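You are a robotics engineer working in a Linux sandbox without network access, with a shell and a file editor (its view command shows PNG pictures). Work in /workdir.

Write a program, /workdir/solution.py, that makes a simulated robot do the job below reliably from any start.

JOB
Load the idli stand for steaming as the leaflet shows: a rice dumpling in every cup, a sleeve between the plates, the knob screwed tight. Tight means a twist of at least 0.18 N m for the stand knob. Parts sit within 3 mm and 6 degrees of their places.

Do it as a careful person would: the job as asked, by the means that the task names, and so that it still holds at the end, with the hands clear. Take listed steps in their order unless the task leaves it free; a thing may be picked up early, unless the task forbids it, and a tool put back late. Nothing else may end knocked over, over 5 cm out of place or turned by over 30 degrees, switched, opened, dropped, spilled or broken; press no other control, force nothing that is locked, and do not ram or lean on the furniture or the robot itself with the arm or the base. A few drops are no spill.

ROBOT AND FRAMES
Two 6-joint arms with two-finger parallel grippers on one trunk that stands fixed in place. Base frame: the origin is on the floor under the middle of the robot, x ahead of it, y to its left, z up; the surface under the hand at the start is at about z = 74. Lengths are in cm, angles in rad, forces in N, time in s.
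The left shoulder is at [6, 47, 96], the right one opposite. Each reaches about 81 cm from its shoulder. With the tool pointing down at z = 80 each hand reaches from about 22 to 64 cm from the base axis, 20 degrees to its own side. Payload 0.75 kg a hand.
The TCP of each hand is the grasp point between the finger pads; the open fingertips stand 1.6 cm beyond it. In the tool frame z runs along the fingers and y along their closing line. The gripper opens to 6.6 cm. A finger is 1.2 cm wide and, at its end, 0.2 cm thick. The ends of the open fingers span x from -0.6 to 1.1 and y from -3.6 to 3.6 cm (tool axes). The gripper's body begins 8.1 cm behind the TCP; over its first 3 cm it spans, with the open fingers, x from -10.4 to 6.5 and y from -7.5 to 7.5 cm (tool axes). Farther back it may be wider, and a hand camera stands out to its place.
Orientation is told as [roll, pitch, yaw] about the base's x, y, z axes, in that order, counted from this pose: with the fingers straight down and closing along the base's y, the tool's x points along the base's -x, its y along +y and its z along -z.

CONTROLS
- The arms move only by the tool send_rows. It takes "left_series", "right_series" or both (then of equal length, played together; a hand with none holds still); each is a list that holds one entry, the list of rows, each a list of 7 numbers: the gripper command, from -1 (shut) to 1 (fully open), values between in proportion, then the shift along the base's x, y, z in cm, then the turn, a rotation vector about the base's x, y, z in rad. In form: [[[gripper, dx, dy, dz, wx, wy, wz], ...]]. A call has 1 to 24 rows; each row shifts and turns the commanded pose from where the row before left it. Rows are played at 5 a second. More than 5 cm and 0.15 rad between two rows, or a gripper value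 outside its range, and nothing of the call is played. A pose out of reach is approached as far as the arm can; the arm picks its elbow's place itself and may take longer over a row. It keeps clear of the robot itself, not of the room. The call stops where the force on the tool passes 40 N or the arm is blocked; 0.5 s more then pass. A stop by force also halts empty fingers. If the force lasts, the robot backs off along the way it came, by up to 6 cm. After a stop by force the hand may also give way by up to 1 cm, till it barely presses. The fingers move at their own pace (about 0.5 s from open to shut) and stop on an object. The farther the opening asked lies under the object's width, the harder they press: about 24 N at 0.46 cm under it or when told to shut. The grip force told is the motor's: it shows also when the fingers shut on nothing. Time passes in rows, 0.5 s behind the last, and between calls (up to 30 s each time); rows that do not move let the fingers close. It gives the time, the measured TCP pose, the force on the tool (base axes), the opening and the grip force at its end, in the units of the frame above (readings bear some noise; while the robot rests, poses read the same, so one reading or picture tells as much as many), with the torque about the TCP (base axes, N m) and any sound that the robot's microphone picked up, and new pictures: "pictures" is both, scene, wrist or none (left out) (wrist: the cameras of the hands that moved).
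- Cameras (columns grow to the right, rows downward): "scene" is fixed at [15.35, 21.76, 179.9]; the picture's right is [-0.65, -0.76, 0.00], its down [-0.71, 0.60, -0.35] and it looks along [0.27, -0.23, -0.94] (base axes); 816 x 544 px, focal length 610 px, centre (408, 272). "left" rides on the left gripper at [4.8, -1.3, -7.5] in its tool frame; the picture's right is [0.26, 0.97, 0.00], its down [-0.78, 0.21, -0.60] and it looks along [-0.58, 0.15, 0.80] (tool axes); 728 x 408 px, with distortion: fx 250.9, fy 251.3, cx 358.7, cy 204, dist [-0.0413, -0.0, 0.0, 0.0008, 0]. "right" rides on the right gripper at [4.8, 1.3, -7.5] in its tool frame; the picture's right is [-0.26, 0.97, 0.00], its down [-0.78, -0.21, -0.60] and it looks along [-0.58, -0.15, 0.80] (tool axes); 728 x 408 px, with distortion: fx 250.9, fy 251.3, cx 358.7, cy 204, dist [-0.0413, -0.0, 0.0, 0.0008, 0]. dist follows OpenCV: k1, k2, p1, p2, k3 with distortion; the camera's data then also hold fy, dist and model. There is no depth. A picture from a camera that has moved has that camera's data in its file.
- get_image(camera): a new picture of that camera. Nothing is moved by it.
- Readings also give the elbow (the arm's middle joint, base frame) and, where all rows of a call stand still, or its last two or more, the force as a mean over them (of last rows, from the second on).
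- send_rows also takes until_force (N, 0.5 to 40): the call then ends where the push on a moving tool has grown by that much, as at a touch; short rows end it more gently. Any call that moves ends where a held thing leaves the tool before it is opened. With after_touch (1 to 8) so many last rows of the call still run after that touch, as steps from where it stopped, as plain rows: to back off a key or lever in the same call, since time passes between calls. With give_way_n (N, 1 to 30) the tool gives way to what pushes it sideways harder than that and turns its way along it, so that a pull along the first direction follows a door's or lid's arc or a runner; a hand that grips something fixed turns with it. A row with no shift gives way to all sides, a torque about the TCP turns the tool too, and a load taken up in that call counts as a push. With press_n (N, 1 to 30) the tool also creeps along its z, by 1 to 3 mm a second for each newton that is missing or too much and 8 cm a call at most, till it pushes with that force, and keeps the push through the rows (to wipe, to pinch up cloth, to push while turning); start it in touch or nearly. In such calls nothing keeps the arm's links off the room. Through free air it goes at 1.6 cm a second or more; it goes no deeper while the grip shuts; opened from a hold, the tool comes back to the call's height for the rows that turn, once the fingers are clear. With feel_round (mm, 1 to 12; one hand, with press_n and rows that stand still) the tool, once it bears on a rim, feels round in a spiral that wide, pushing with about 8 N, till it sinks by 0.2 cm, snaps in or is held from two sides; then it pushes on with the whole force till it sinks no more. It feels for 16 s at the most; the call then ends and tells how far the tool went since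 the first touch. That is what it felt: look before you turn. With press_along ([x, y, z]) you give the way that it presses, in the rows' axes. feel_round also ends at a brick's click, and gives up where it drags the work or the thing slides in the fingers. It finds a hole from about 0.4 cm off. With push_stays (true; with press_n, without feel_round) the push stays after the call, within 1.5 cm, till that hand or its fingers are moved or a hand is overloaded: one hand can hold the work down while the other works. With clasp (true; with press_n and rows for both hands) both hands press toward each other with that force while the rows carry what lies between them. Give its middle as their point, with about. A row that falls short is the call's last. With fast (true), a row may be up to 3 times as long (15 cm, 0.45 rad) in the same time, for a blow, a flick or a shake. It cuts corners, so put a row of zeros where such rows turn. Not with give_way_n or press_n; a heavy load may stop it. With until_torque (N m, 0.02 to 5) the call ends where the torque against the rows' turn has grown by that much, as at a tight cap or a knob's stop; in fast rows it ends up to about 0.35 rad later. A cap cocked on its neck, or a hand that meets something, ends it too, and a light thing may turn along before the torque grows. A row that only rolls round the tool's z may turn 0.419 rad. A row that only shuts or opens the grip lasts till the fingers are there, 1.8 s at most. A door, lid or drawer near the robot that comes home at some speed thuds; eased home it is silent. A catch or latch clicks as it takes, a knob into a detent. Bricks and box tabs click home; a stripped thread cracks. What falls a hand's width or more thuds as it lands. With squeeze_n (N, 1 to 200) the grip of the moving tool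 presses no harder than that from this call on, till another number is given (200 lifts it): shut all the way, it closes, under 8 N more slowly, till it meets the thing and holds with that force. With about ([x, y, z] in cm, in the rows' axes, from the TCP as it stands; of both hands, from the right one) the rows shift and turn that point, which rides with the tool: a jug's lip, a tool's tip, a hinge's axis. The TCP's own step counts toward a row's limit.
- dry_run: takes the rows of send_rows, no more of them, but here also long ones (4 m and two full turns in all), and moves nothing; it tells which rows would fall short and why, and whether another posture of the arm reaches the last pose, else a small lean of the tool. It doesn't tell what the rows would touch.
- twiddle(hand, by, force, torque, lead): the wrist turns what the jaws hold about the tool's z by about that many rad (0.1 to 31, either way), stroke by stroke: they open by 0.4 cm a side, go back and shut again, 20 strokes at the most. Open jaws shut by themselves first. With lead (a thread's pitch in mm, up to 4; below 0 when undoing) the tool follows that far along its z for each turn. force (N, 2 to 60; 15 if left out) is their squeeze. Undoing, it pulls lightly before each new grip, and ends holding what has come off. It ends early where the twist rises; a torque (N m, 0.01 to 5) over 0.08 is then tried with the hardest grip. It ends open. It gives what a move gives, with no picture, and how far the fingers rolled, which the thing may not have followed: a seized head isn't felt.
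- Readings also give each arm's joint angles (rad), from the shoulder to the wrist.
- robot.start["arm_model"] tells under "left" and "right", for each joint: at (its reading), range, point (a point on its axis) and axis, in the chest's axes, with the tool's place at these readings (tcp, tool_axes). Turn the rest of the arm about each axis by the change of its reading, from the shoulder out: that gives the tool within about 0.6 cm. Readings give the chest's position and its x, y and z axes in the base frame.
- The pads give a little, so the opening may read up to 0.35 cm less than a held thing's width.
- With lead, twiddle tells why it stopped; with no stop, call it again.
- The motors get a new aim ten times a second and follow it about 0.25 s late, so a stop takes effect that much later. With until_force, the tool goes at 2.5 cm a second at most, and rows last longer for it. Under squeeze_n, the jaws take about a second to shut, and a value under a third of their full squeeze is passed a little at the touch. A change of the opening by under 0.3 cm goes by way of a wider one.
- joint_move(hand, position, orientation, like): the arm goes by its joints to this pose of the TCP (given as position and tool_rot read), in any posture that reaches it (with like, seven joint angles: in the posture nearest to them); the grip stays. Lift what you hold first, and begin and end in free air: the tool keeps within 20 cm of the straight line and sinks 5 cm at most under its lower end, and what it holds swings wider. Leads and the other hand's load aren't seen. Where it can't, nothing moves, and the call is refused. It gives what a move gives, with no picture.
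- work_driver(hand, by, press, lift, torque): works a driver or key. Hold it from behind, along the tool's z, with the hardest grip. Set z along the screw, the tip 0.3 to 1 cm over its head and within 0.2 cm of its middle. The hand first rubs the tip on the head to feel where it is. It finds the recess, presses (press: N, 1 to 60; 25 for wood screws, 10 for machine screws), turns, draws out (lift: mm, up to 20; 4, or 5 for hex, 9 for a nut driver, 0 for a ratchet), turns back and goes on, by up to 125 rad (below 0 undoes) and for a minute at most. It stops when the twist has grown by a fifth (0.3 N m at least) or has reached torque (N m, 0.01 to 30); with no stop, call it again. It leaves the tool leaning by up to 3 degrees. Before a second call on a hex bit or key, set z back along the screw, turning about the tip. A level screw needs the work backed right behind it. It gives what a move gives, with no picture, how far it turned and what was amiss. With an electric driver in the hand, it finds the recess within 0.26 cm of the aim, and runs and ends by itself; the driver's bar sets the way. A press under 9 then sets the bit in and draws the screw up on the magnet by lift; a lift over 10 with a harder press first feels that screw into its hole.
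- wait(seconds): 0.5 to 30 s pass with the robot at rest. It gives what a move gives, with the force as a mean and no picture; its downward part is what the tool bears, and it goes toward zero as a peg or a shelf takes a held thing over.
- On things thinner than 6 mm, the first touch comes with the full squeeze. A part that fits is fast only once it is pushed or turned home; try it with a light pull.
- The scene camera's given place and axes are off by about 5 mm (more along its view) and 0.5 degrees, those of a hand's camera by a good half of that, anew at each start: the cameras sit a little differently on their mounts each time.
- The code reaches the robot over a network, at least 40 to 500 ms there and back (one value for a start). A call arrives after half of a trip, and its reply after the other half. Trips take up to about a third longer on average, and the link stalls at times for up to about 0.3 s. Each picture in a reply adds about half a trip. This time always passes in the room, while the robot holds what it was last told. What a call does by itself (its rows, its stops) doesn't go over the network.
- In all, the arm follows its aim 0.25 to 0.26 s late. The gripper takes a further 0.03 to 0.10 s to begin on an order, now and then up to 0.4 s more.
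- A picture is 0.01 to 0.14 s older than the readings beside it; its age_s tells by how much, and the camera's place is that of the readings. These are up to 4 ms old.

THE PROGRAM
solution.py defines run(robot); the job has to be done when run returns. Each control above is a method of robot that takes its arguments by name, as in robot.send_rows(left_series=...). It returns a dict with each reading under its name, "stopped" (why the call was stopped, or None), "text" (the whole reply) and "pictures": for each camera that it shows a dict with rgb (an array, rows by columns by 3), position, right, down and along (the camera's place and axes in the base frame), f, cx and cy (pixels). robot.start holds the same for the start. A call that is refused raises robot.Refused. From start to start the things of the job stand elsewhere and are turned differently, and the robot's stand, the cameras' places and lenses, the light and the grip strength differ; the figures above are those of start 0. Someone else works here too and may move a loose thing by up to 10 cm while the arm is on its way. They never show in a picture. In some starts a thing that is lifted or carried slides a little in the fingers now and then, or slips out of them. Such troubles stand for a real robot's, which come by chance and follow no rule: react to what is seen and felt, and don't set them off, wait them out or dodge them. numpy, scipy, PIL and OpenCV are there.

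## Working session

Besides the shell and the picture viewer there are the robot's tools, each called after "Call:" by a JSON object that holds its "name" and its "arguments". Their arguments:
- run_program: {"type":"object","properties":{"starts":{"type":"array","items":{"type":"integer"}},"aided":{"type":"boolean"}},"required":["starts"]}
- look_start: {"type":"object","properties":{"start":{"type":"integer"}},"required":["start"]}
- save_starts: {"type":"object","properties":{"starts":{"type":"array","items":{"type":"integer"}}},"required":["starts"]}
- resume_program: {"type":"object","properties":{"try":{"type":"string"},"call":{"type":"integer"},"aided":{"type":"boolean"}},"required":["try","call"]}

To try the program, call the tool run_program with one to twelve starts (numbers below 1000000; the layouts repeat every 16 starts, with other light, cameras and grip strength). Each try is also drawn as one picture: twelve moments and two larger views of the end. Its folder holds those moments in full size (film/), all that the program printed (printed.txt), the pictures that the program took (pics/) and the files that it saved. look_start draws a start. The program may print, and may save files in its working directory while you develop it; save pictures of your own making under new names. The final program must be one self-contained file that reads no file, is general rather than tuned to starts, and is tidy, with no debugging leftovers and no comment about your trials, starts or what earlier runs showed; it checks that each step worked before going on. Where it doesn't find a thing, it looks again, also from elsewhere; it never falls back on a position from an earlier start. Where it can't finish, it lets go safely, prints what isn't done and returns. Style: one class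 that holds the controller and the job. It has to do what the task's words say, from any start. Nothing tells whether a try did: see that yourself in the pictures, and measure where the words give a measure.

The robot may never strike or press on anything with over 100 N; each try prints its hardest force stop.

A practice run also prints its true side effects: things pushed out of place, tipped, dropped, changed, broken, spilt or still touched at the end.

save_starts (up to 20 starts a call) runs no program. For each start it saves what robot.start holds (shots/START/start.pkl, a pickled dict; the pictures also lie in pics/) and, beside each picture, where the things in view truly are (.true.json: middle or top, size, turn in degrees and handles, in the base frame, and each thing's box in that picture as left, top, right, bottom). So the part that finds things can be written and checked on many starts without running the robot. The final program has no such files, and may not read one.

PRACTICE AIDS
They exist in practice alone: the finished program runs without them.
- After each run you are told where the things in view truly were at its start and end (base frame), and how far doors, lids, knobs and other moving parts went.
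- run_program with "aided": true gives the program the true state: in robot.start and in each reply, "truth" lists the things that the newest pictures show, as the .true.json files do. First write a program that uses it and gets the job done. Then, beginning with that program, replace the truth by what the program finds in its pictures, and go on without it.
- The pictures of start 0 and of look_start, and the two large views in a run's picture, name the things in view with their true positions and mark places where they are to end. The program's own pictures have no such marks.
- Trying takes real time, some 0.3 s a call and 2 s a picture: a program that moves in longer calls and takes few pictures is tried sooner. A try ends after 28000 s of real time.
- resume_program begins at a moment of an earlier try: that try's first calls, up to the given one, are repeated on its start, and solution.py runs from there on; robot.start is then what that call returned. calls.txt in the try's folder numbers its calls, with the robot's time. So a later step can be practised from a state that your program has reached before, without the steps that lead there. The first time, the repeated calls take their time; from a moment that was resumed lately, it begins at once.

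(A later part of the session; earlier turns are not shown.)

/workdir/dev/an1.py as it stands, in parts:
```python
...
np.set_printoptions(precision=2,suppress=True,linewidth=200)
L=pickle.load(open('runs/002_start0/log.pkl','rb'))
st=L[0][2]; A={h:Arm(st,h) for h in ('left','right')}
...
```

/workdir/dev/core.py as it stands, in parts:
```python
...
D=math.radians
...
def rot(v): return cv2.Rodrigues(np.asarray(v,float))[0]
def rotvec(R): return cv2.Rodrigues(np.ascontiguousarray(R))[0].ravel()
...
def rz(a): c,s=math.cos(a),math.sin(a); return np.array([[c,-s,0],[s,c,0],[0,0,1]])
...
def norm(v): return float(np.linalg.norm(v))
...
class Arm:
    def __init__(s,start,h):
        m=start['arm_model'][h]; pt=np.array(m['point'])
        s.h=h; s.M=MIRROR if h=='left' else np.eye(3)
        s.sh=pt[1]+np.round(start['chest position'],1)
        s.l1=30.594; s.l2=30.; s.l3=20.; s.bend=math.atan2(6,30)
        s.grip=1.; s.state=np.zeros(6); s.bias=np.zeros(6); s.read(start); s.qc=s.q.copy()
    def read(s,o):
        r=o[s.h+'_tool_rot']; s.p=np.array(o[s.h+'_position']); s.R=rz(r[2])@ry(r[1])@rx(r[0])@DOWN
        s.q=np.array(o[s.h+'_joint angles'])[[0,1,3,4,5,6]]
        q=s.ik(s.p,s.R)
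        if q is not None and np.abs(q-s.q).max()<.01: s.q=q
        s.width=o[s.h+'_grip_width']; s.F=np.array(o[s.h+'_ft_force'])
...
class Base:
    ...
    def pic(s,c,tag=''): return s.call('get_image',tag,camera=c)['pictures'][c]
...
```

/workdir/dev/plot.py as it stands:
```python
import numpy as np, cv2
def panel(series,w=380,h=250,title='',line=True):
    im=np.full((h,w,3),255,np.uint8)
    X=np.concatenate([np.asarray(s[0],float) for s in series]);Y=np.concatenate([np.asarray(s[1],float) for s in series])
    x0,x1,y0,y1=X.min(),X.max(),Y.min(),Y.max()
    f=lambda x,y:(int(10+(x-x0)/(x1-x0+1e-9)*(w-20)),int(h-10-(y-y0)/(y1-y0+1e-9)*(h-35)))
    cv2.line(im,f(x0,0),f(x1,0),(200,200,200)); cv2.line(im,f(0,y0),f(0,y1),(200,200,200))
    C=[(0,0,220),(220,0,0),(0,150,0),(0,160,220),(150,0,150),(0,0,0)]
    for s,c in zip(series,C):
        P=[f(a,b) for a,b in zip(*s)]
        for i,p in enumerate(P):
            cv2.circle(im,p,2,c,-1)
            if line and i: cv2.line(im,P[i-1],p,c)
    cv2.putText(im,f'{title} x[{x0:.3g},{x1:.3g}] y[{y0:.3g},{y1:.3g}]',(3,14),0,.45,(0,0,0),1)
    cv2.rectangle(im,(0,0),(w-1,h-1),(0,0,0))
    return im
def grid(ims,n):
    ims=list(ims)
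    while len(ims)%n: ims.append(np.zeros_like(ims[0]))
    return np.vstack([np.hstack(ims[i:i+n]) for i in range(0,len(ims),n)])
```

View /workdir/dev/a.png

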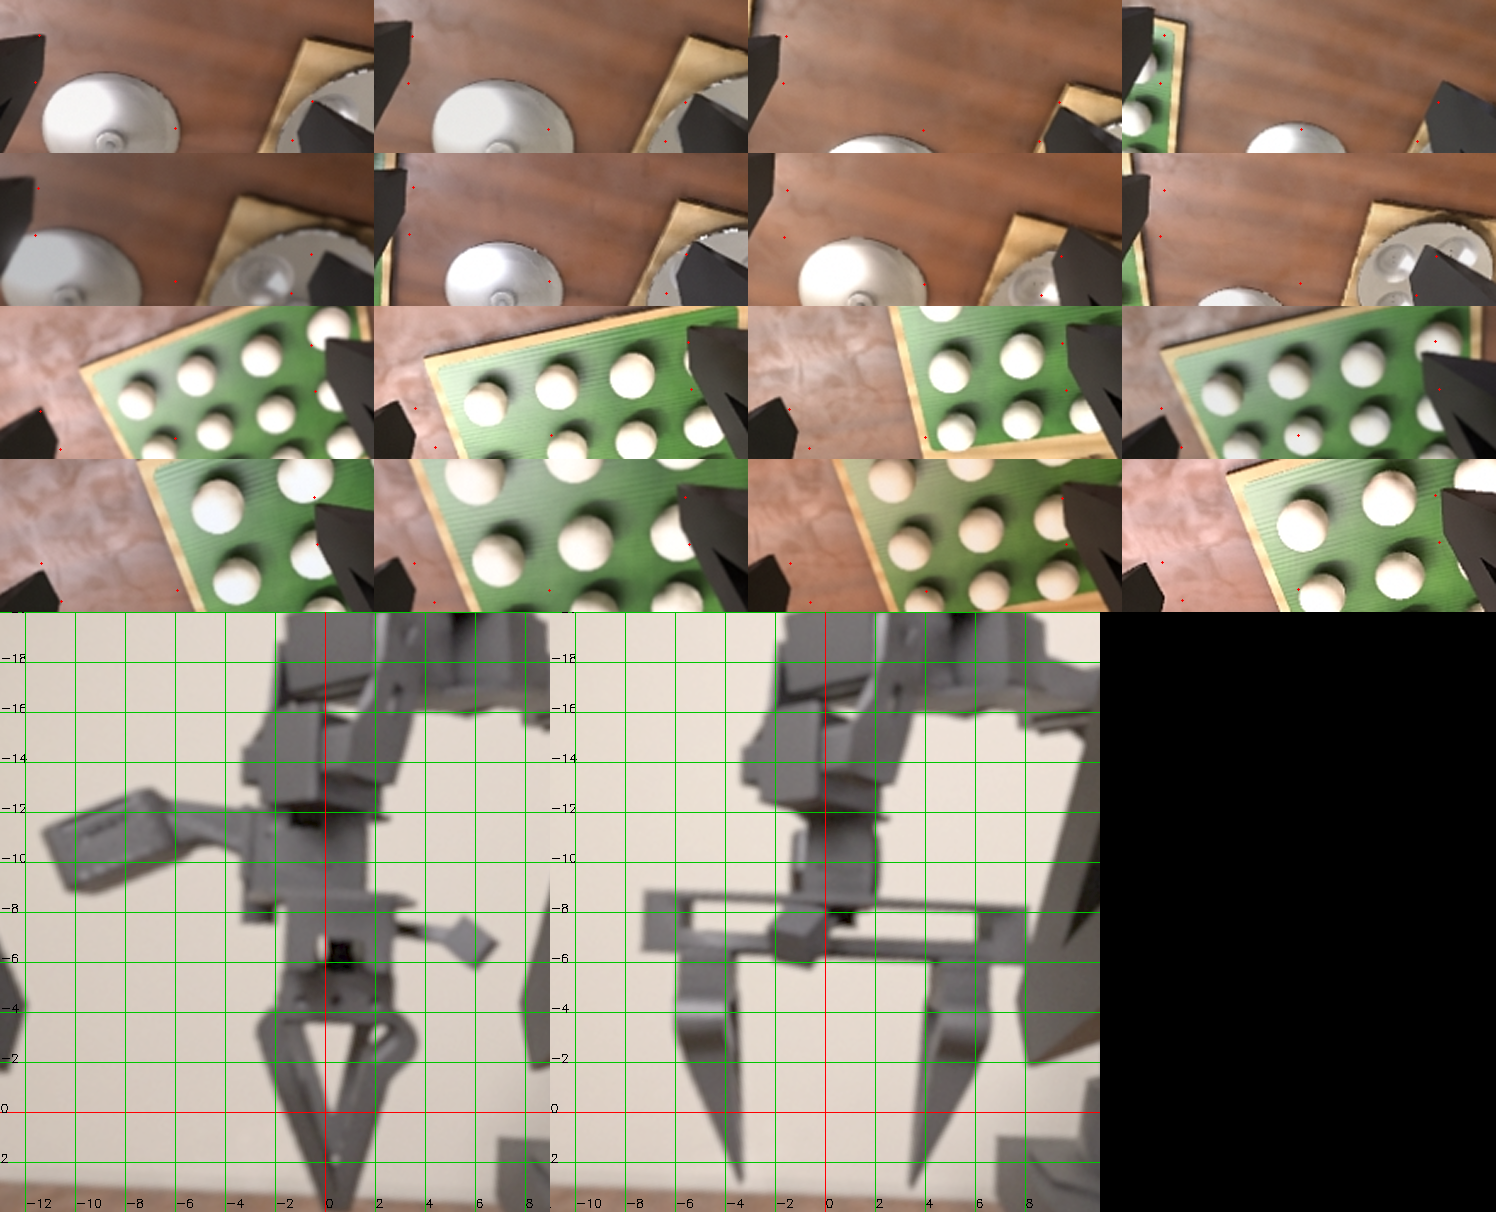

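```bash
cd /workdir && python3 -c "
import pickle,numpy as np,cv2
def Z(f,x,y,w,h,k): return cv2.resize(cv2.imread(f)[y:y+h,x:x+w],None,fx=k,fy=k,interpolation=cv2.INTER_CUBIC)
P='runs/002_start0/pics/'
L,M=pickle.load(open('runs/004_start0/log.pkl','rb'))
I=[list(o['pictures'].values())[0]['rgb'][:,:,::-1] for n,k,o in L if 'get_image' in n and 'scene' not in o['pictures']]
def Y(im,x,y,w,h,k): return cv2.resize(im[y:y+h,x:x+w],None,fx=k,fy=k,interpolation=cv2.INTER_CUBIC)
a=Z(P+'014_left.png',300,0,428,200,3.5)
b=np.hstack([Z(P+'018_left.png',300,150,150,100,5),Z(P+'018_left.png',50,60,150,100,5)])
g=lambda im:(255*(im/255.)**.6).astype(np.uint8)
c=np.hstack([g(Y(I[7],250,90,100,100,5)),Y(I[10],330,130,70,70,500/70),Z(P+'027_right.png',175,70,100,100,5)])
cv2.imwrite('dev/a.png',np.vstack([a[:,:1498],b[:,:1498],c[:,:1498]]))
"
```

```text
(no output)
```

View /workdir/dev/a.png

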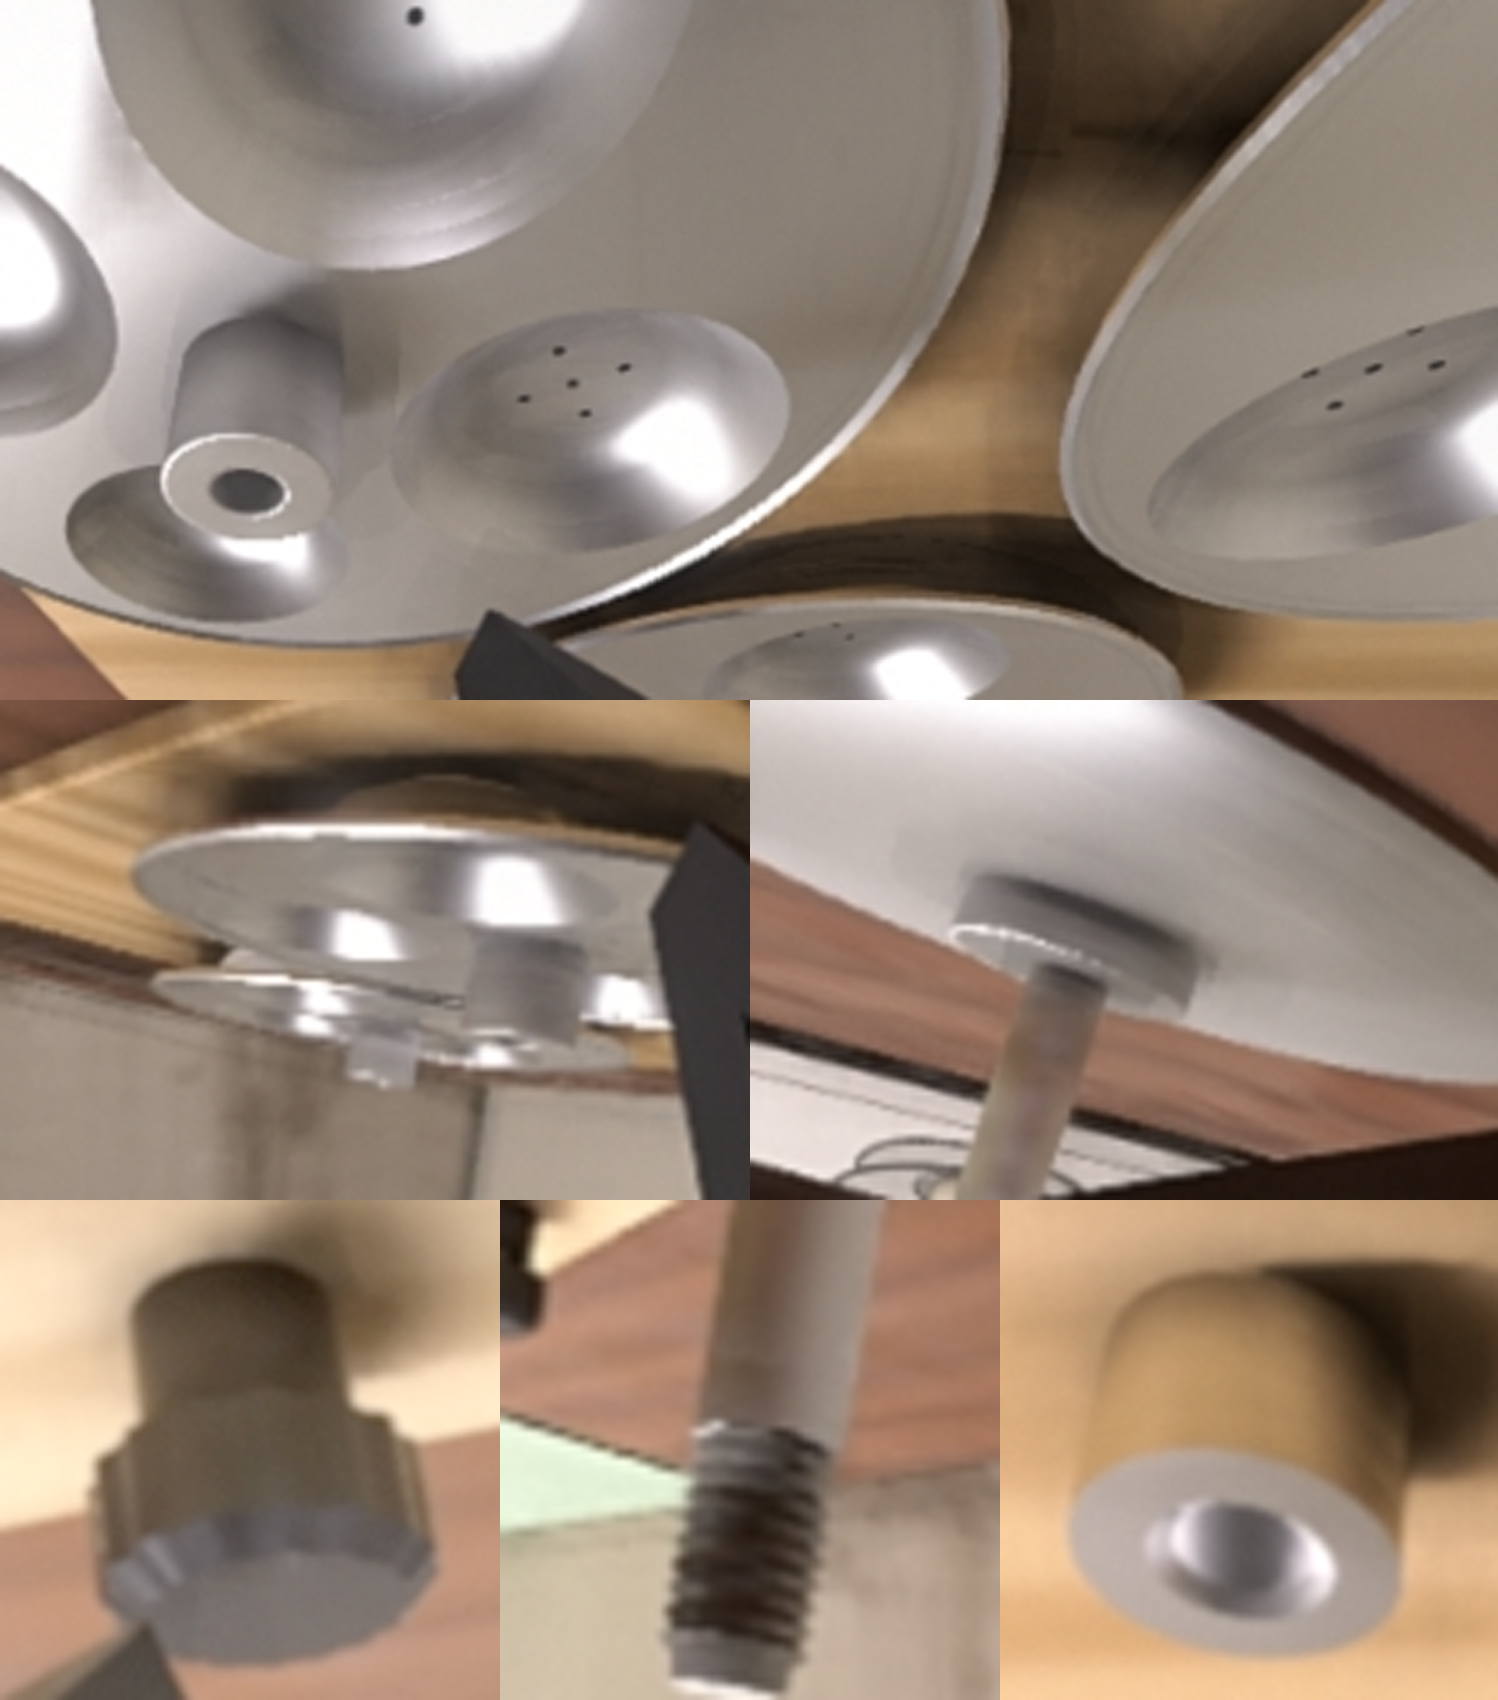

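```bash
cd /workdir && cat > dev/vis.py <<'EOF'
class View:
    def __init__(s,pic,shift=np.zeros(3),turn=np.eye(3),mask=None):
        s.rgb=pic['rgb']; s.h,s.w=s.rgb.shape[:2]
        s.pos=np.array(pic['position'])+shift
        u,_,vt=np.linalg.svd(np.array([pic['right'],pic['down'],pic['along']])); s.axes=u@vt@turn.T
        s.f=np.array([pic['f'],pic.get('fy',pic['f'])]); s.c=np.array([pic['cx'],pic['cy']])+PIX
        s.dist=np.array(pic.get('dist',np.zeros(5)),float)
        lab=cv2.cvtColor(s.rgb.astype(np.float32)/255,cv2.COLOR_RGB2Lab)*np.float32([1,1.6,1.6])
        s.lab=cv2.GaussianBlur(lab,(0,0),.6); s.mask=np.zeros((s.h,s.w),bool) if mask is None else mask; s._t={}
    def project(s,P):
        C=(P-s.pos)@s.axes.T; x=C[...,:2]/np.maximum(C[...,2:],1e-3)
        r2=np.minimum((x*x).sum(-1,keepdims=True),5.); k=s.dist
        d=x*(1+r2*(k[0]+r2*(k[1]+r2*k[4])))+2*x*(x[...,:1]*k[3]+x[...,1:]*k[2])+r2*k[[3,2]]
        return d*s.f+s.c
    def ray(s,uv):
        K=np.array([[s.f[0],0,s.c[0]],[0,s.f[1],s.c[1]],[0,0,1]])
        x=cv2.undistortPoints(np.array(uv,float).reshape(-1,1,2),K,s.dist)[:,0]
        d=np.c_[x,np.ones(len(x))]@s.axes
        return d/np.linalg.norm(d,axis=1,keepdims=True)
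    def sees(s,uv):
        u=np.clip(uv[...,0],0,s.w-1).astype(int); v=np.clip(uv[...,1],0,s.h-1).astype(int)
        return (u>1)&(u<s.w-2)&(v>1)&(v<s.h-2)&~s.mask[v,u]
    def sample(s,im,uv):
        uv=uv.astype(np.float32); return cv2.remap(im,uv[...,0],uv[...,1],cv2.INTER_LINEAR,borderMode=cv2.BORDER_REPLICATE)
    def tensor(s,sg):
        if sg not in s._t:
            b=cv2.GaussianBlur(s.lab,(0,0),sg); gx=cv2.Sobel(b,-1,1,0,scale=sg/8); gy=cv2.Sobel(b,-1,0,1,scale=sg/8)
            s._t[sg]=np.dstack([(gx*gx).sum(2),(gx*gy).sum(2),(gy*gy).sum(2)])
        return s._t[sg]
PIX=-.5
def ring(r,z,n,at=(0,0),a0=0,a1=2*math.pi):
    a=a0+(a1-a0)*(np.arange(n)+.5)/n
    return np.c_[at[0]+r*np.cos(a),at[1]+r*np.sin(a),0*a+z],np.c_[-np.sin(a),np.cos(a),0*a]
def flanks(r,z0,z1,n,eye):
    b=math.atan2(eye[1],eye[0]); d=math.acos(min(1,r/math.hypot(eye[0],eye[1]))); z=np.linspace(z0,z1,n)
    P=np.vstack([np.c_[0*z+r*math.cos(b+k*d),0*z+r*math.sin(b+k*d),z] for k in (1,-1)])
    return P,np.vstack([np.tile(-UP,(n,1)),np.tile(UP,(n,1))])
def ball(a,c,n,eye):
    S=np.array([a,a,c]); e=eye/S; d=norm(e); e=e/d; u=np.cross(e,[.3,.5,.1]); u/=norm(u); v=np.cross(e,u)
    t=np.arange(n)[:,None]*2*math.pi/n
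    return (e/d+math.sqrt(max(0,1-1/d**2))*(u*np.cos(t)+v*np.sin(t)))*S,(v*np.cos(t)-u*np.sin(t))*S
def join(*parts): return np.vstack([p[0] for p in parts]),np.vstack([p[1] for p in parts])
def outline(view,model,c,A):
    P,T=model(A.T@(view.pos-c)); W=c+P@A.T; uv=view.project(W)
    t=view.project(W+.01*T@A.T)-uv; t/=np.linalg.norm(t,axis=1,keepdims=True)+1e-12
    return P,uv,t[:,::-1]*[1,-1]
def edge_score(view,uv,n,sg):
    Jm=view.sample(view.tensor(sg),uv); a=n[:,0]**2*Jm[...,0]+2*n[:,0]*n[:,1]*Jm[...,1]+n[:,1]**2*Jm[...,2]
    along=np.sqrt(np.maximum(Jm[...,0]+Jm[...,2]-a,0)); across=np.sqrt(np.maximum(a,0))
    e=np.maximum(across-1.5*along,0); e=e/(e+1.5); ok=view.sees(uv)
    return (e*ok).sum(-1)/np.maximum(ok.sum(-1),.5*ok.shape[-1])
def search(view,model,c,A,reach,depth=0.,px=2.,top=1):
    P,uv,n=outline(view,model,c,A); d=c-view.pos; dist=norm(d); d=d/dist
    step=max(px*(d@view.axes[2])*dist/view.f[0],reach/22); sg=round(float(np.clip(step*view.f[0]/dist*.7,1,4))*2)/2
    side=np.cross(UP,d); side/=norm(side); fore=np.cross(side,UP); size=np.linalg.norm(P-P.mean(0),axis=1).max()
    sf=step/max(abs(d[2]),.3); nz=min(3,int(depth*size/dist/step+.5))
    g=np.array([i*step*side+j*sf*fore+(k*depth/nz*d if nz else 0) for i in range(-int(reach/step),int(reach/step)+1) for j in range(-int(reach/sf),int(reach/sf)+1) for k in range(-nz,nz+1)])
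    k=max(1,len(P)//110); W=c+P[::k]@A.T
    sc=edge_score(view,view.project(W+g[:,None]),n[::k],sg)
    out=[]
    for _ in range(top):
        i=np.argmax(sc); out.append(c+g[i]); sc=np.where(np.linalg.norm(np.cross(g-g[i],d),axis=1)<3*step,-1,sc)
    return out
def edges(view,uv,n,width):
    k=np.arange(-width-1,width+1.01,.5); t=n[:,::-1]*[-1,1]; g=uv[:,None]+k[:,None]*n[:,None]
    pr=sum(view.sample(view.lab,g+a*t[:,None]) for a in (-1,0,1))/3
    m=np.linalg.norm(pr[:,2:]-pr[:,:-2],axis=2); k=k[1:-1]
    peak=(m[:,1:-1]>=m[:,:-2])&(m[:,1:-1]>=m[:,2:])
    i=np.argmax(np.sqrt(m[:,1:-1])*peak*np.exp(-.5*(k[1:-1]/width)**2),1)+1; j=np.arange(len(i))
    a,b,c=m[j,i-1],m[j,i],m[j,i+1]
    off=k[i]+.25*np.clip((a-c)/np.minimum(a-2*b+c,-1e-6),-1,1)
    ok=view.sees(uv)
    return off,ok*peak[j,i-1]*b*b/(b*b+4),ok
def fit(view,model,c,A,prior,widths=(5,3,2,2,1.5),pivot=None):
    """prior: sigma of shift xyz and turn xyz"""
    prior=np.array(prior,float); x=np.zeros(6); c0,A0=np.array(c,float),A
    for width in widths:
        c,A=c0+x[:3],rot(x[3:])@A0
        P,uv,n=outline(view,model,c,A); off,wt,ok=edges(view,uv,n,width); W=P@A.T
        Jm=np.stack([((view.project(c+W+(d*1e-3 if i<3 else np.cross(d,W)*1e-3))-uv)*n).sum(1)*1e3 for i,d in enumerate(np.vstack([np.eye(3)]*2))],1)*prior
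        dx=np.zeros(6); z=x/np.maximum(prior,1e-12)
        for _ in range(5):
            r=off-Jm@dx; w=wt/(1+(r/(.3*width))**2)**2
            H=Jm.T@(Jm*w[:,None])+np.eye(6); dx=np.linalg.solve(H,Jm.T@(w*off)-z)
        x=x+dx*prior
    r=off-Jm@dx; quality=(wt*(np.abs(r)<.9)).sum()/max(ok.sum(),1)
    return dict(c=c0+x[:3],A=rot(x[3:])@A0,q=quality,seen=ok.mean(),r=r,w=w,cov=np.linalg.inv(H)*np.outer(prior,prior))
EOF
cat > dev/util.py <<'EOF'
import sys,os
sys.path.insert(0,'/workdir/dev')
exec(open('/workdir/dev/core.py').read()); exec(open('/workdir/dev/vis.py').read())
from plot import *
def draw(view,model,c,A,im=None,col=(0,0,255),k=1):
    if im is None: im=cv2.resize(view.rgb[:,:,::-1],None,fx=k,fy=k,interpolation=cv2.INTER_CUBIC)
    for u in outline(view,model,c,A)[1]:
        if np.abs(u).max()<2000: cv2.circle(im,tuple(int(round(v)) for v in (u+.5)*k-.5),1 if k>1 else 0,col,-1)
    return im
EOF
cat > dev/an6.py <<'EOF'
from util import *
L=pickle.load(open('runs/002_start0/log.pkl','rb'))
par=dict(R=7.12,zr=0.,rc=2.35,dc=4.3,rh=1.0,zh=1.9,rb=.46)
def plate(eye,p=par):
    return join(ring(p['R'],p['zr'],96),*[ring(p['rc'],0,32,(p['dc']*math.cos(a),p['dc']*math.sin(a))) for a in np.arange(4)*math.pi/2],ring(p['rh'],p['zh'],24),ring(p['rb'],p['zh'],16))
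obs=[]
for i,ks in ((8,[0,1]),(10,[0,1]),(12,[0,1])):
    o=L[i][2]; pic=o['pictures']['left']; v=View(pic,mask=cv2.dilate((pic['rgb'].max(2)<62).astype(np.uint8),np.ones((5,5)))>0); v.mask[:130]=False
    for k in ks:
        c=np.array([[48.5,25.5,76.25],[48.5,42.5,76.25]][k]); A=rz(D([107,90][k]+45))
        c=search(v,plate,c,A,2.,1.)[0]; f=fit(v,plate,c,A,[1,1,1,.05,.05,.05],(8,6,5,4,3,2)); obs.append([v,f,i])
for it in range(8):
    keys=['zr','rc','dc','rh','zh','rb']; M=[];Y=[]
    for m,(v,f,i) in enumerate(obs):
        f=obs[m][1]=fit(v,plate,f['c'],f['A'],[1,1,1,.1,.1,.1],(3,2))
        P,uv,n=outline(v,plate,f['c'],f['A']); off,wt,ok=edges(v,uv,n,3 if it<5 else 2); w=np.sqrt(wt/(1+(off/1.)**2))
        Jm=np.zeros((len(P),6+6*len(obs))); W=P@f['A'].T
        for j,k in enumerate(keys):
            Jm[:,j]=((outline(v,lambda e:plate(e,{**par,k:par[k]+1e-3}),f['c'],f['A'])[1]-uv)*n).sum(1)*1e3
        for j,d in enumerate(np.vstack([np.eye(3)]*2)): Jm[:,6+6*m+j]=((v.project(f['c']+W+(d*1e-3 if j<3 else np.cross(d,W)*1e-3))-uv)*n).sum(1)*1e3
        M.append(Jm*w[:,None]); Y.append(off*w)
    x=np.linalg.lstsq(np.vstack(M),np.concatenate(Y),rcond=None)[0]
    for j,k in enumerate(keys): par[k]+=x[j]
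print({k:round(v,3) for k,v in par.items()})
ims={}
for v,f,i in obs:
    print(i,f['c'],np.degrees(rotvec(f['A']@rz(-math.atan2(f['A'][1,0],f['A'][0,0])))),np.degrees(math.atan2(f['A'][1,0],f['A'][0,0]))-45,f['q'],f['seen'])
    ims[i]=draw(v,plate,f['c'],f['A'],ims.get(i),k=2)
for a in (0,2,4): print(norm(obs[a][1]['c']-obs[a+1][1]['c']))
cv2.imwrite('dev/a.png',np.vstack([im[:470,300:] for im in ims.values()]))
EOF
PYTHONPATH=dev python3 dev/an6.py
```

```text
Traceback (most recent call last):
  File "/workdir/dev/an6.py", line 1, in <module>
    from util import *
  File "/workdir/dev/util.py", line 3, in <module>
    exec(open('/workdir/dev/core.py').read()); exec(open('/workdir/dev/vis.py').read())
    ~~~~^^^^^^^^^^^^^^^^^^^^^^^^^^^^^^^^^^^^^
  File "<string>", line 2, in <module>
ModuleNotFoundError: No module named 'cv2'
```

View /workdir/dev/a.png

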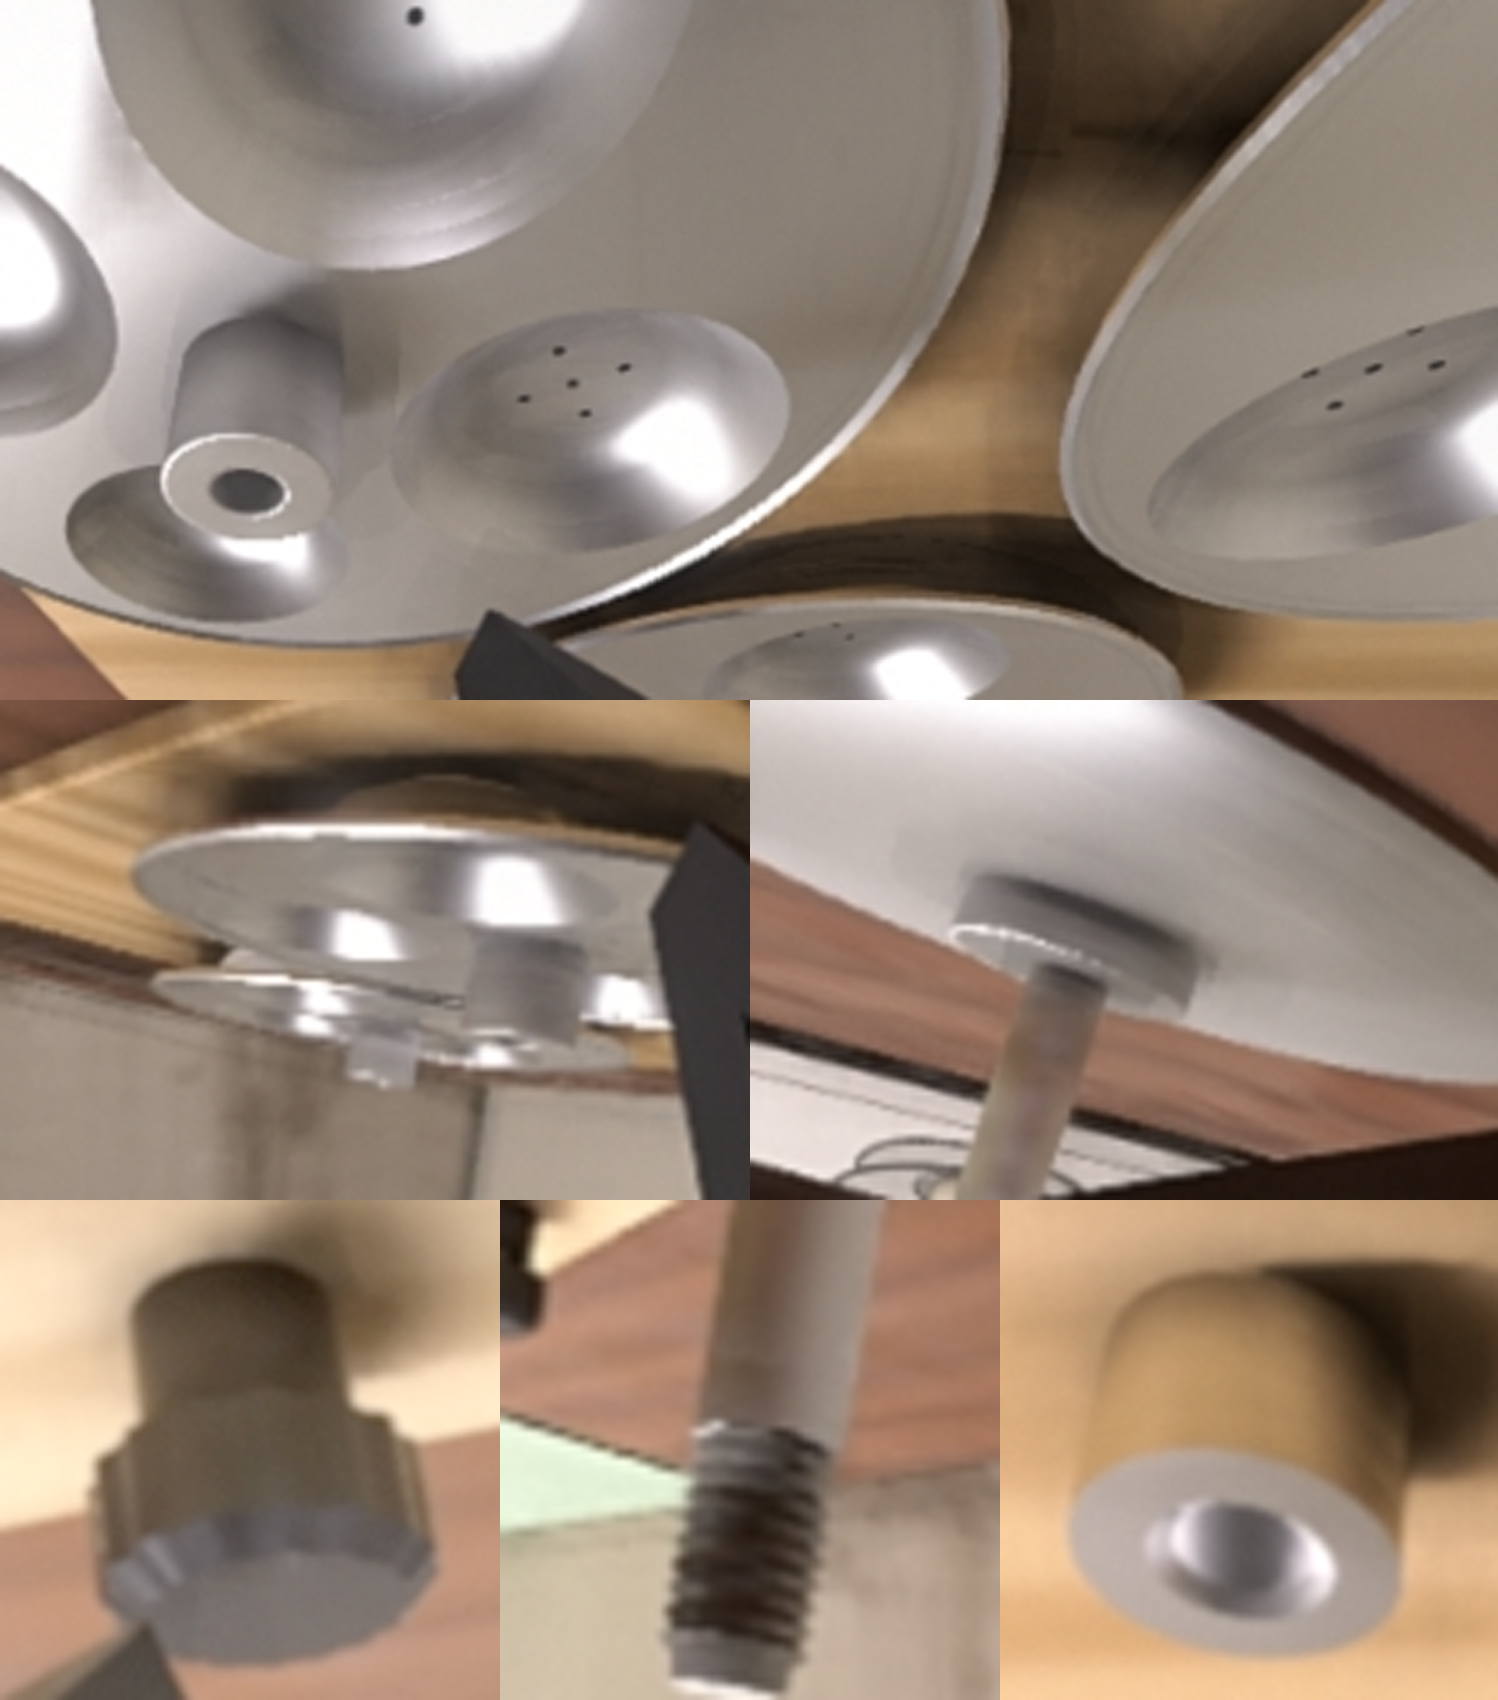

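```bash
cd /workdir && python3 dev/an6.py
```

```text
{'R': 7.12, 'zr': np.float64(-0.024), 'rc': np.float64(2.357), 'dc': np.float64(4.177), 'rh': np.float64(1.006), 'zh': np.float64(1.656), 'rb': np.float64(0.424)}
8 [48.51 25.17 77.71] [ 0.01 -0.37  0.  ] 110.02979792798854 0.8019166685238913 0.9128787878787878
8 [47.72 40.93 77.48] [-0.44 -0.52  0.  ] 92.86102953231719 0.8277771820893158 0.7007575757575758
10 [48.52 25.29 77.09] [ 0.32 -1.65  0.01] 110.28531666986575 0.6649412675337358 0.8333333333333334
10 [47.68 41.06 76.95] [-0.65 -0.77  0.  ] 92.90328089254132 0.8005130622960344 0.5984848484848485
12 [48.31 25.65 77.13] [-1.4   0.16 -0.01] 110.25697752904568 0.7698070544032424 0.8068181818181818
12 [47.33 41.32 76.88] [-1.02  0.23 -0.  ] 92.0613880145747 0.7677273523239863 0.1590909090909091
15.782681114637388
15.797939592456016
15.694701038114344
```

View /workdir/dev/a.png

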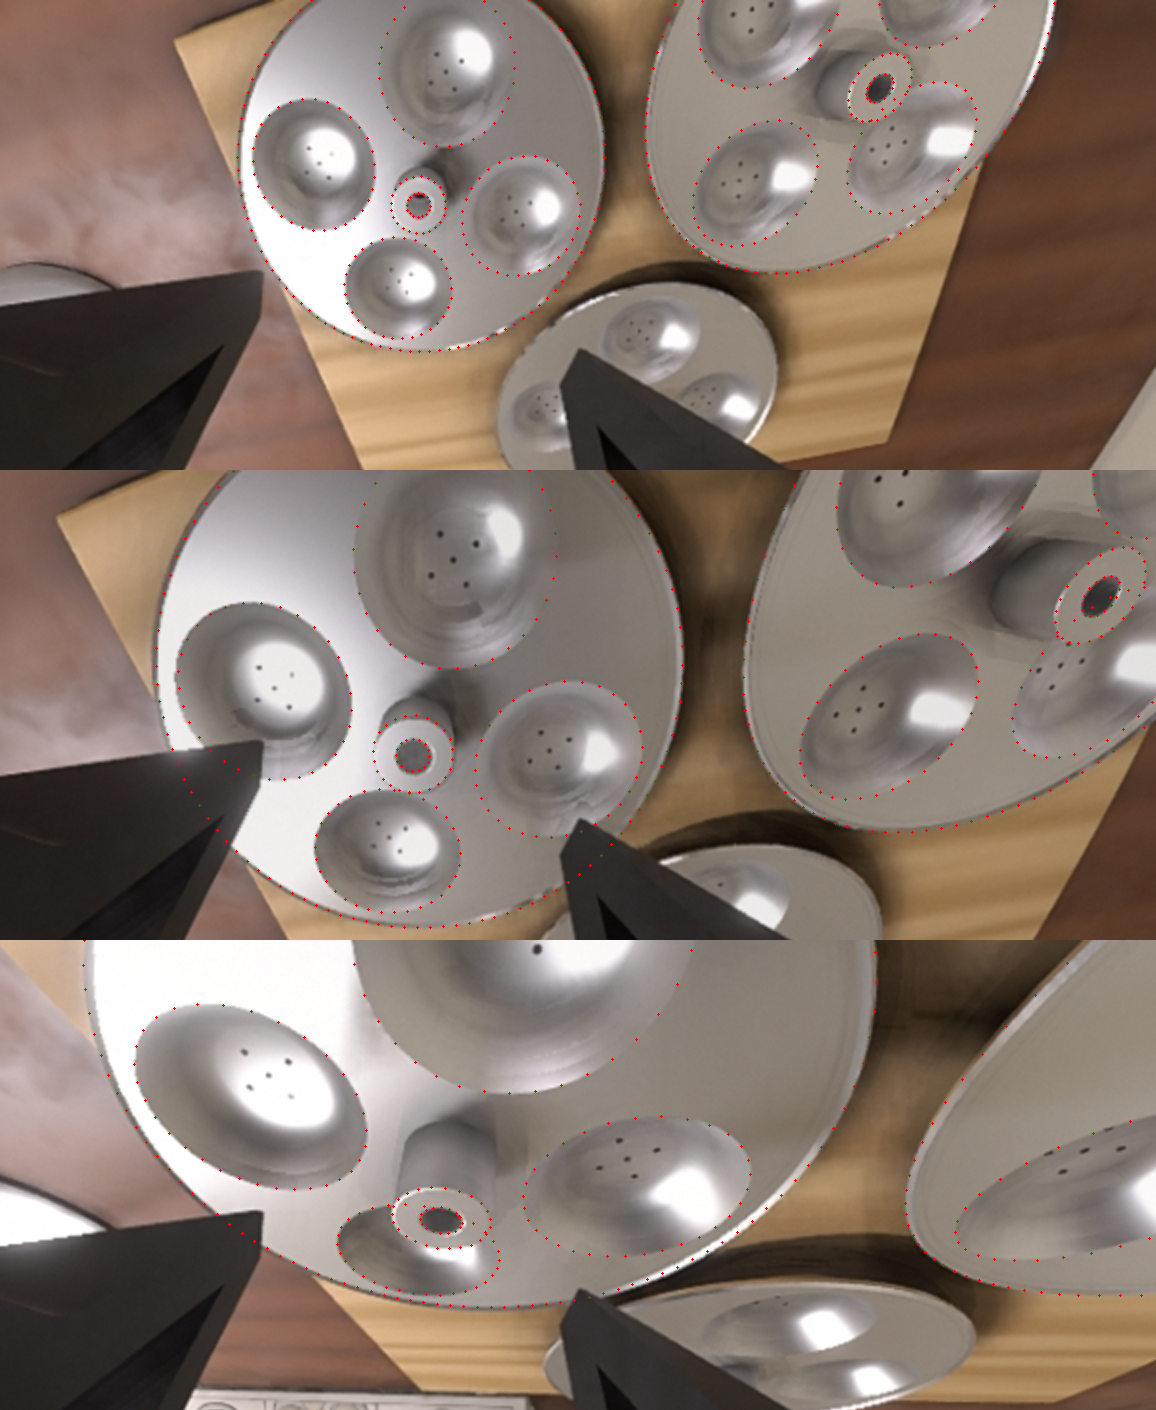

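```bash
cd /workdir && cat > dev/an7.py <<'EOF'
from util import *
from scipy.optimize import least_squares
L,M=pickle.load(open('runs/004_start0/log.pkl','rb'))
items=[]
def toolview(pic,o,h):
    a=Arm(st0,h); a.read(o); p=dict(pic)
    # camera in the tool frame, nominal
    sg=1 if h=='right' else -1
    p['position']=np.array([4.82,1.27*sg,-7.48]); p['right']=np.array([-.2562*sg,.9666,0]); p['along']=np.array([-.5766,-.1528*sg,.8026]); p['down']=np.cross(p['along'],p['right'])
    return View(p),a.width
st0=L[0][2]
for s in range(16):
    st=pickle.load(open(f'shots/{s}/start.pkl','rb'))
    for h in ('left','right'): items.append((*toolview(st['pictures'][h],st,h),2*s+(h=='right')))
for i,(n,k,o) in enumerate(L):
    if 'fing' in n or 'held' in n: items.append((*toolview(o['pictures']['left'],[o for n,k,o in L[:i] if 'time' in o][-1],'left'),0))
# boundary points of the dark blades
def blade(p):
    return np.array([[.6,0,1.6],[.6,p[0],1.6],[-p[1],0,1.6],[p[2],p[3],-3.],[-p[4],0,-5.],[p[5],0,-5.],[p[6],p[7],-5.]])
def hull(v,w,p,sh,sg):
    P=blade(p).copy(); P[:,1]=sg*(P[:,1]+w/2+p[8]); uv=v.project(P-sh)
    return uv[cv2.convexHull(uv.astype(np.float32),returnPoints=False)[:,0]]
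def sdist(H,U):
    E=np.roll(H,-1,0)-H; N=np.c_[E[:,1],-E[:,0]]/np.linalg.norm(E,axis=1)[:,None]
    return ((U[:,None]-H[None])*N[None]).sum(2).max(1)
pts=[]
for v,w,k in items:
    V=cv2.GaussianBlur(v.rgb.max(2),(0,0),.7); m=(V<85).astype(np.uint8)
    cs=cv2.findContours(m,cv2.RETR_EXTERNAL,cv2.CHAIN_APPROX_NONE)[0]
    U=np.vstack([c[:,0] for c in cs if len(c)>300]).astype(float); out=[]
    for sg in (1,-1):
        t=v.project(np.array([.6,sg*w/2,1.6])); d=np.linalg.norm(U-t,axis=1)
        out.append(U[(d<(150 if w>3 else 70))|((d<240)&(np.abs(U[:,0]-t[0])<.5*(U[:,1]-t[1])))][::3])
    pts.append(out)
p=np.array([.2,.6,2.8,2.0,2.2,2.2,2.5,2.,0.]); S=np.zeros((32,3))
def res(p,sh,i):
    v,w,k=items[i]
    U=np.vstack(pts[i]); return np.minimum(sdist(hull(v,w,p,sh,1),U),sdist(hull(v,w,p,sh,-1),U))+.5
for it in range(8):
    for k in range(32):
        I=[i for i in range(len(items)) if items[i][2]==k]
        S[k]=least_squares(lambda sh:np.concatenate([res(p,sh,i) for i in I]),S[k],loss='cauchy',f_scale=4 if it<2 else 1).x
    if it<7:
        x=least_squares(lambda x:np.concatenate([res(x[:9],S[items[i][2]]+x[9:],i)*(1 if i<32 else 2) for i in range(len(items))]),np.r_[p,0,0,0],loss='cauchy',f_scale=1,max_nfev=8).x; p=x[:9]; S+=x[9:]
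print(p,S.mean(0),S.std(0),S[::2].mean(0),S[1::2].mean(0)); print(np.round(S[:8],2))
ims=[]
for i in (0,9,32,33):
    v,w,k=items[i]; im=(255*(v.rgb[:,:,::-1]/255.)**.6).astype(np.uint8).copy()
    for sg in (1,-1): cv2.polylines(im,[(hull(v,w,p,S[k],sg)*16).astype(np.int32)],True,(0,0,255),1,cv2.LINE_AA,4)
    ims.append(im[100:])
cv2.imwrite('dev/a.png',grid(ims,2))
EOF
time python3 dev/an7.py
```

```text
[-1.01  1.36  2.05  0.49  2.74 -0.17  0.53  0.1   0.35] [-0.75  0.    0.92] [0.36 0.21 0.85] [-0.76  0.16  0.66] [-0.73 -0.16  1.17]
[[-0.4   0.04  0.97]
 [-0.57 -0.3   1.74]
 [-1.12  0.08 -0.3 ]
 [-0.86 -0.1   1.84]
 [-0.69  0.19  0.2 ]
 [-0.96 -0.19  0.9 ]
 [-1.02  0.25  1.41]
 [-0.09  0.04  0.99]]
real	0m10.078s
user	0m13.475s
sys	0m0.406s
```

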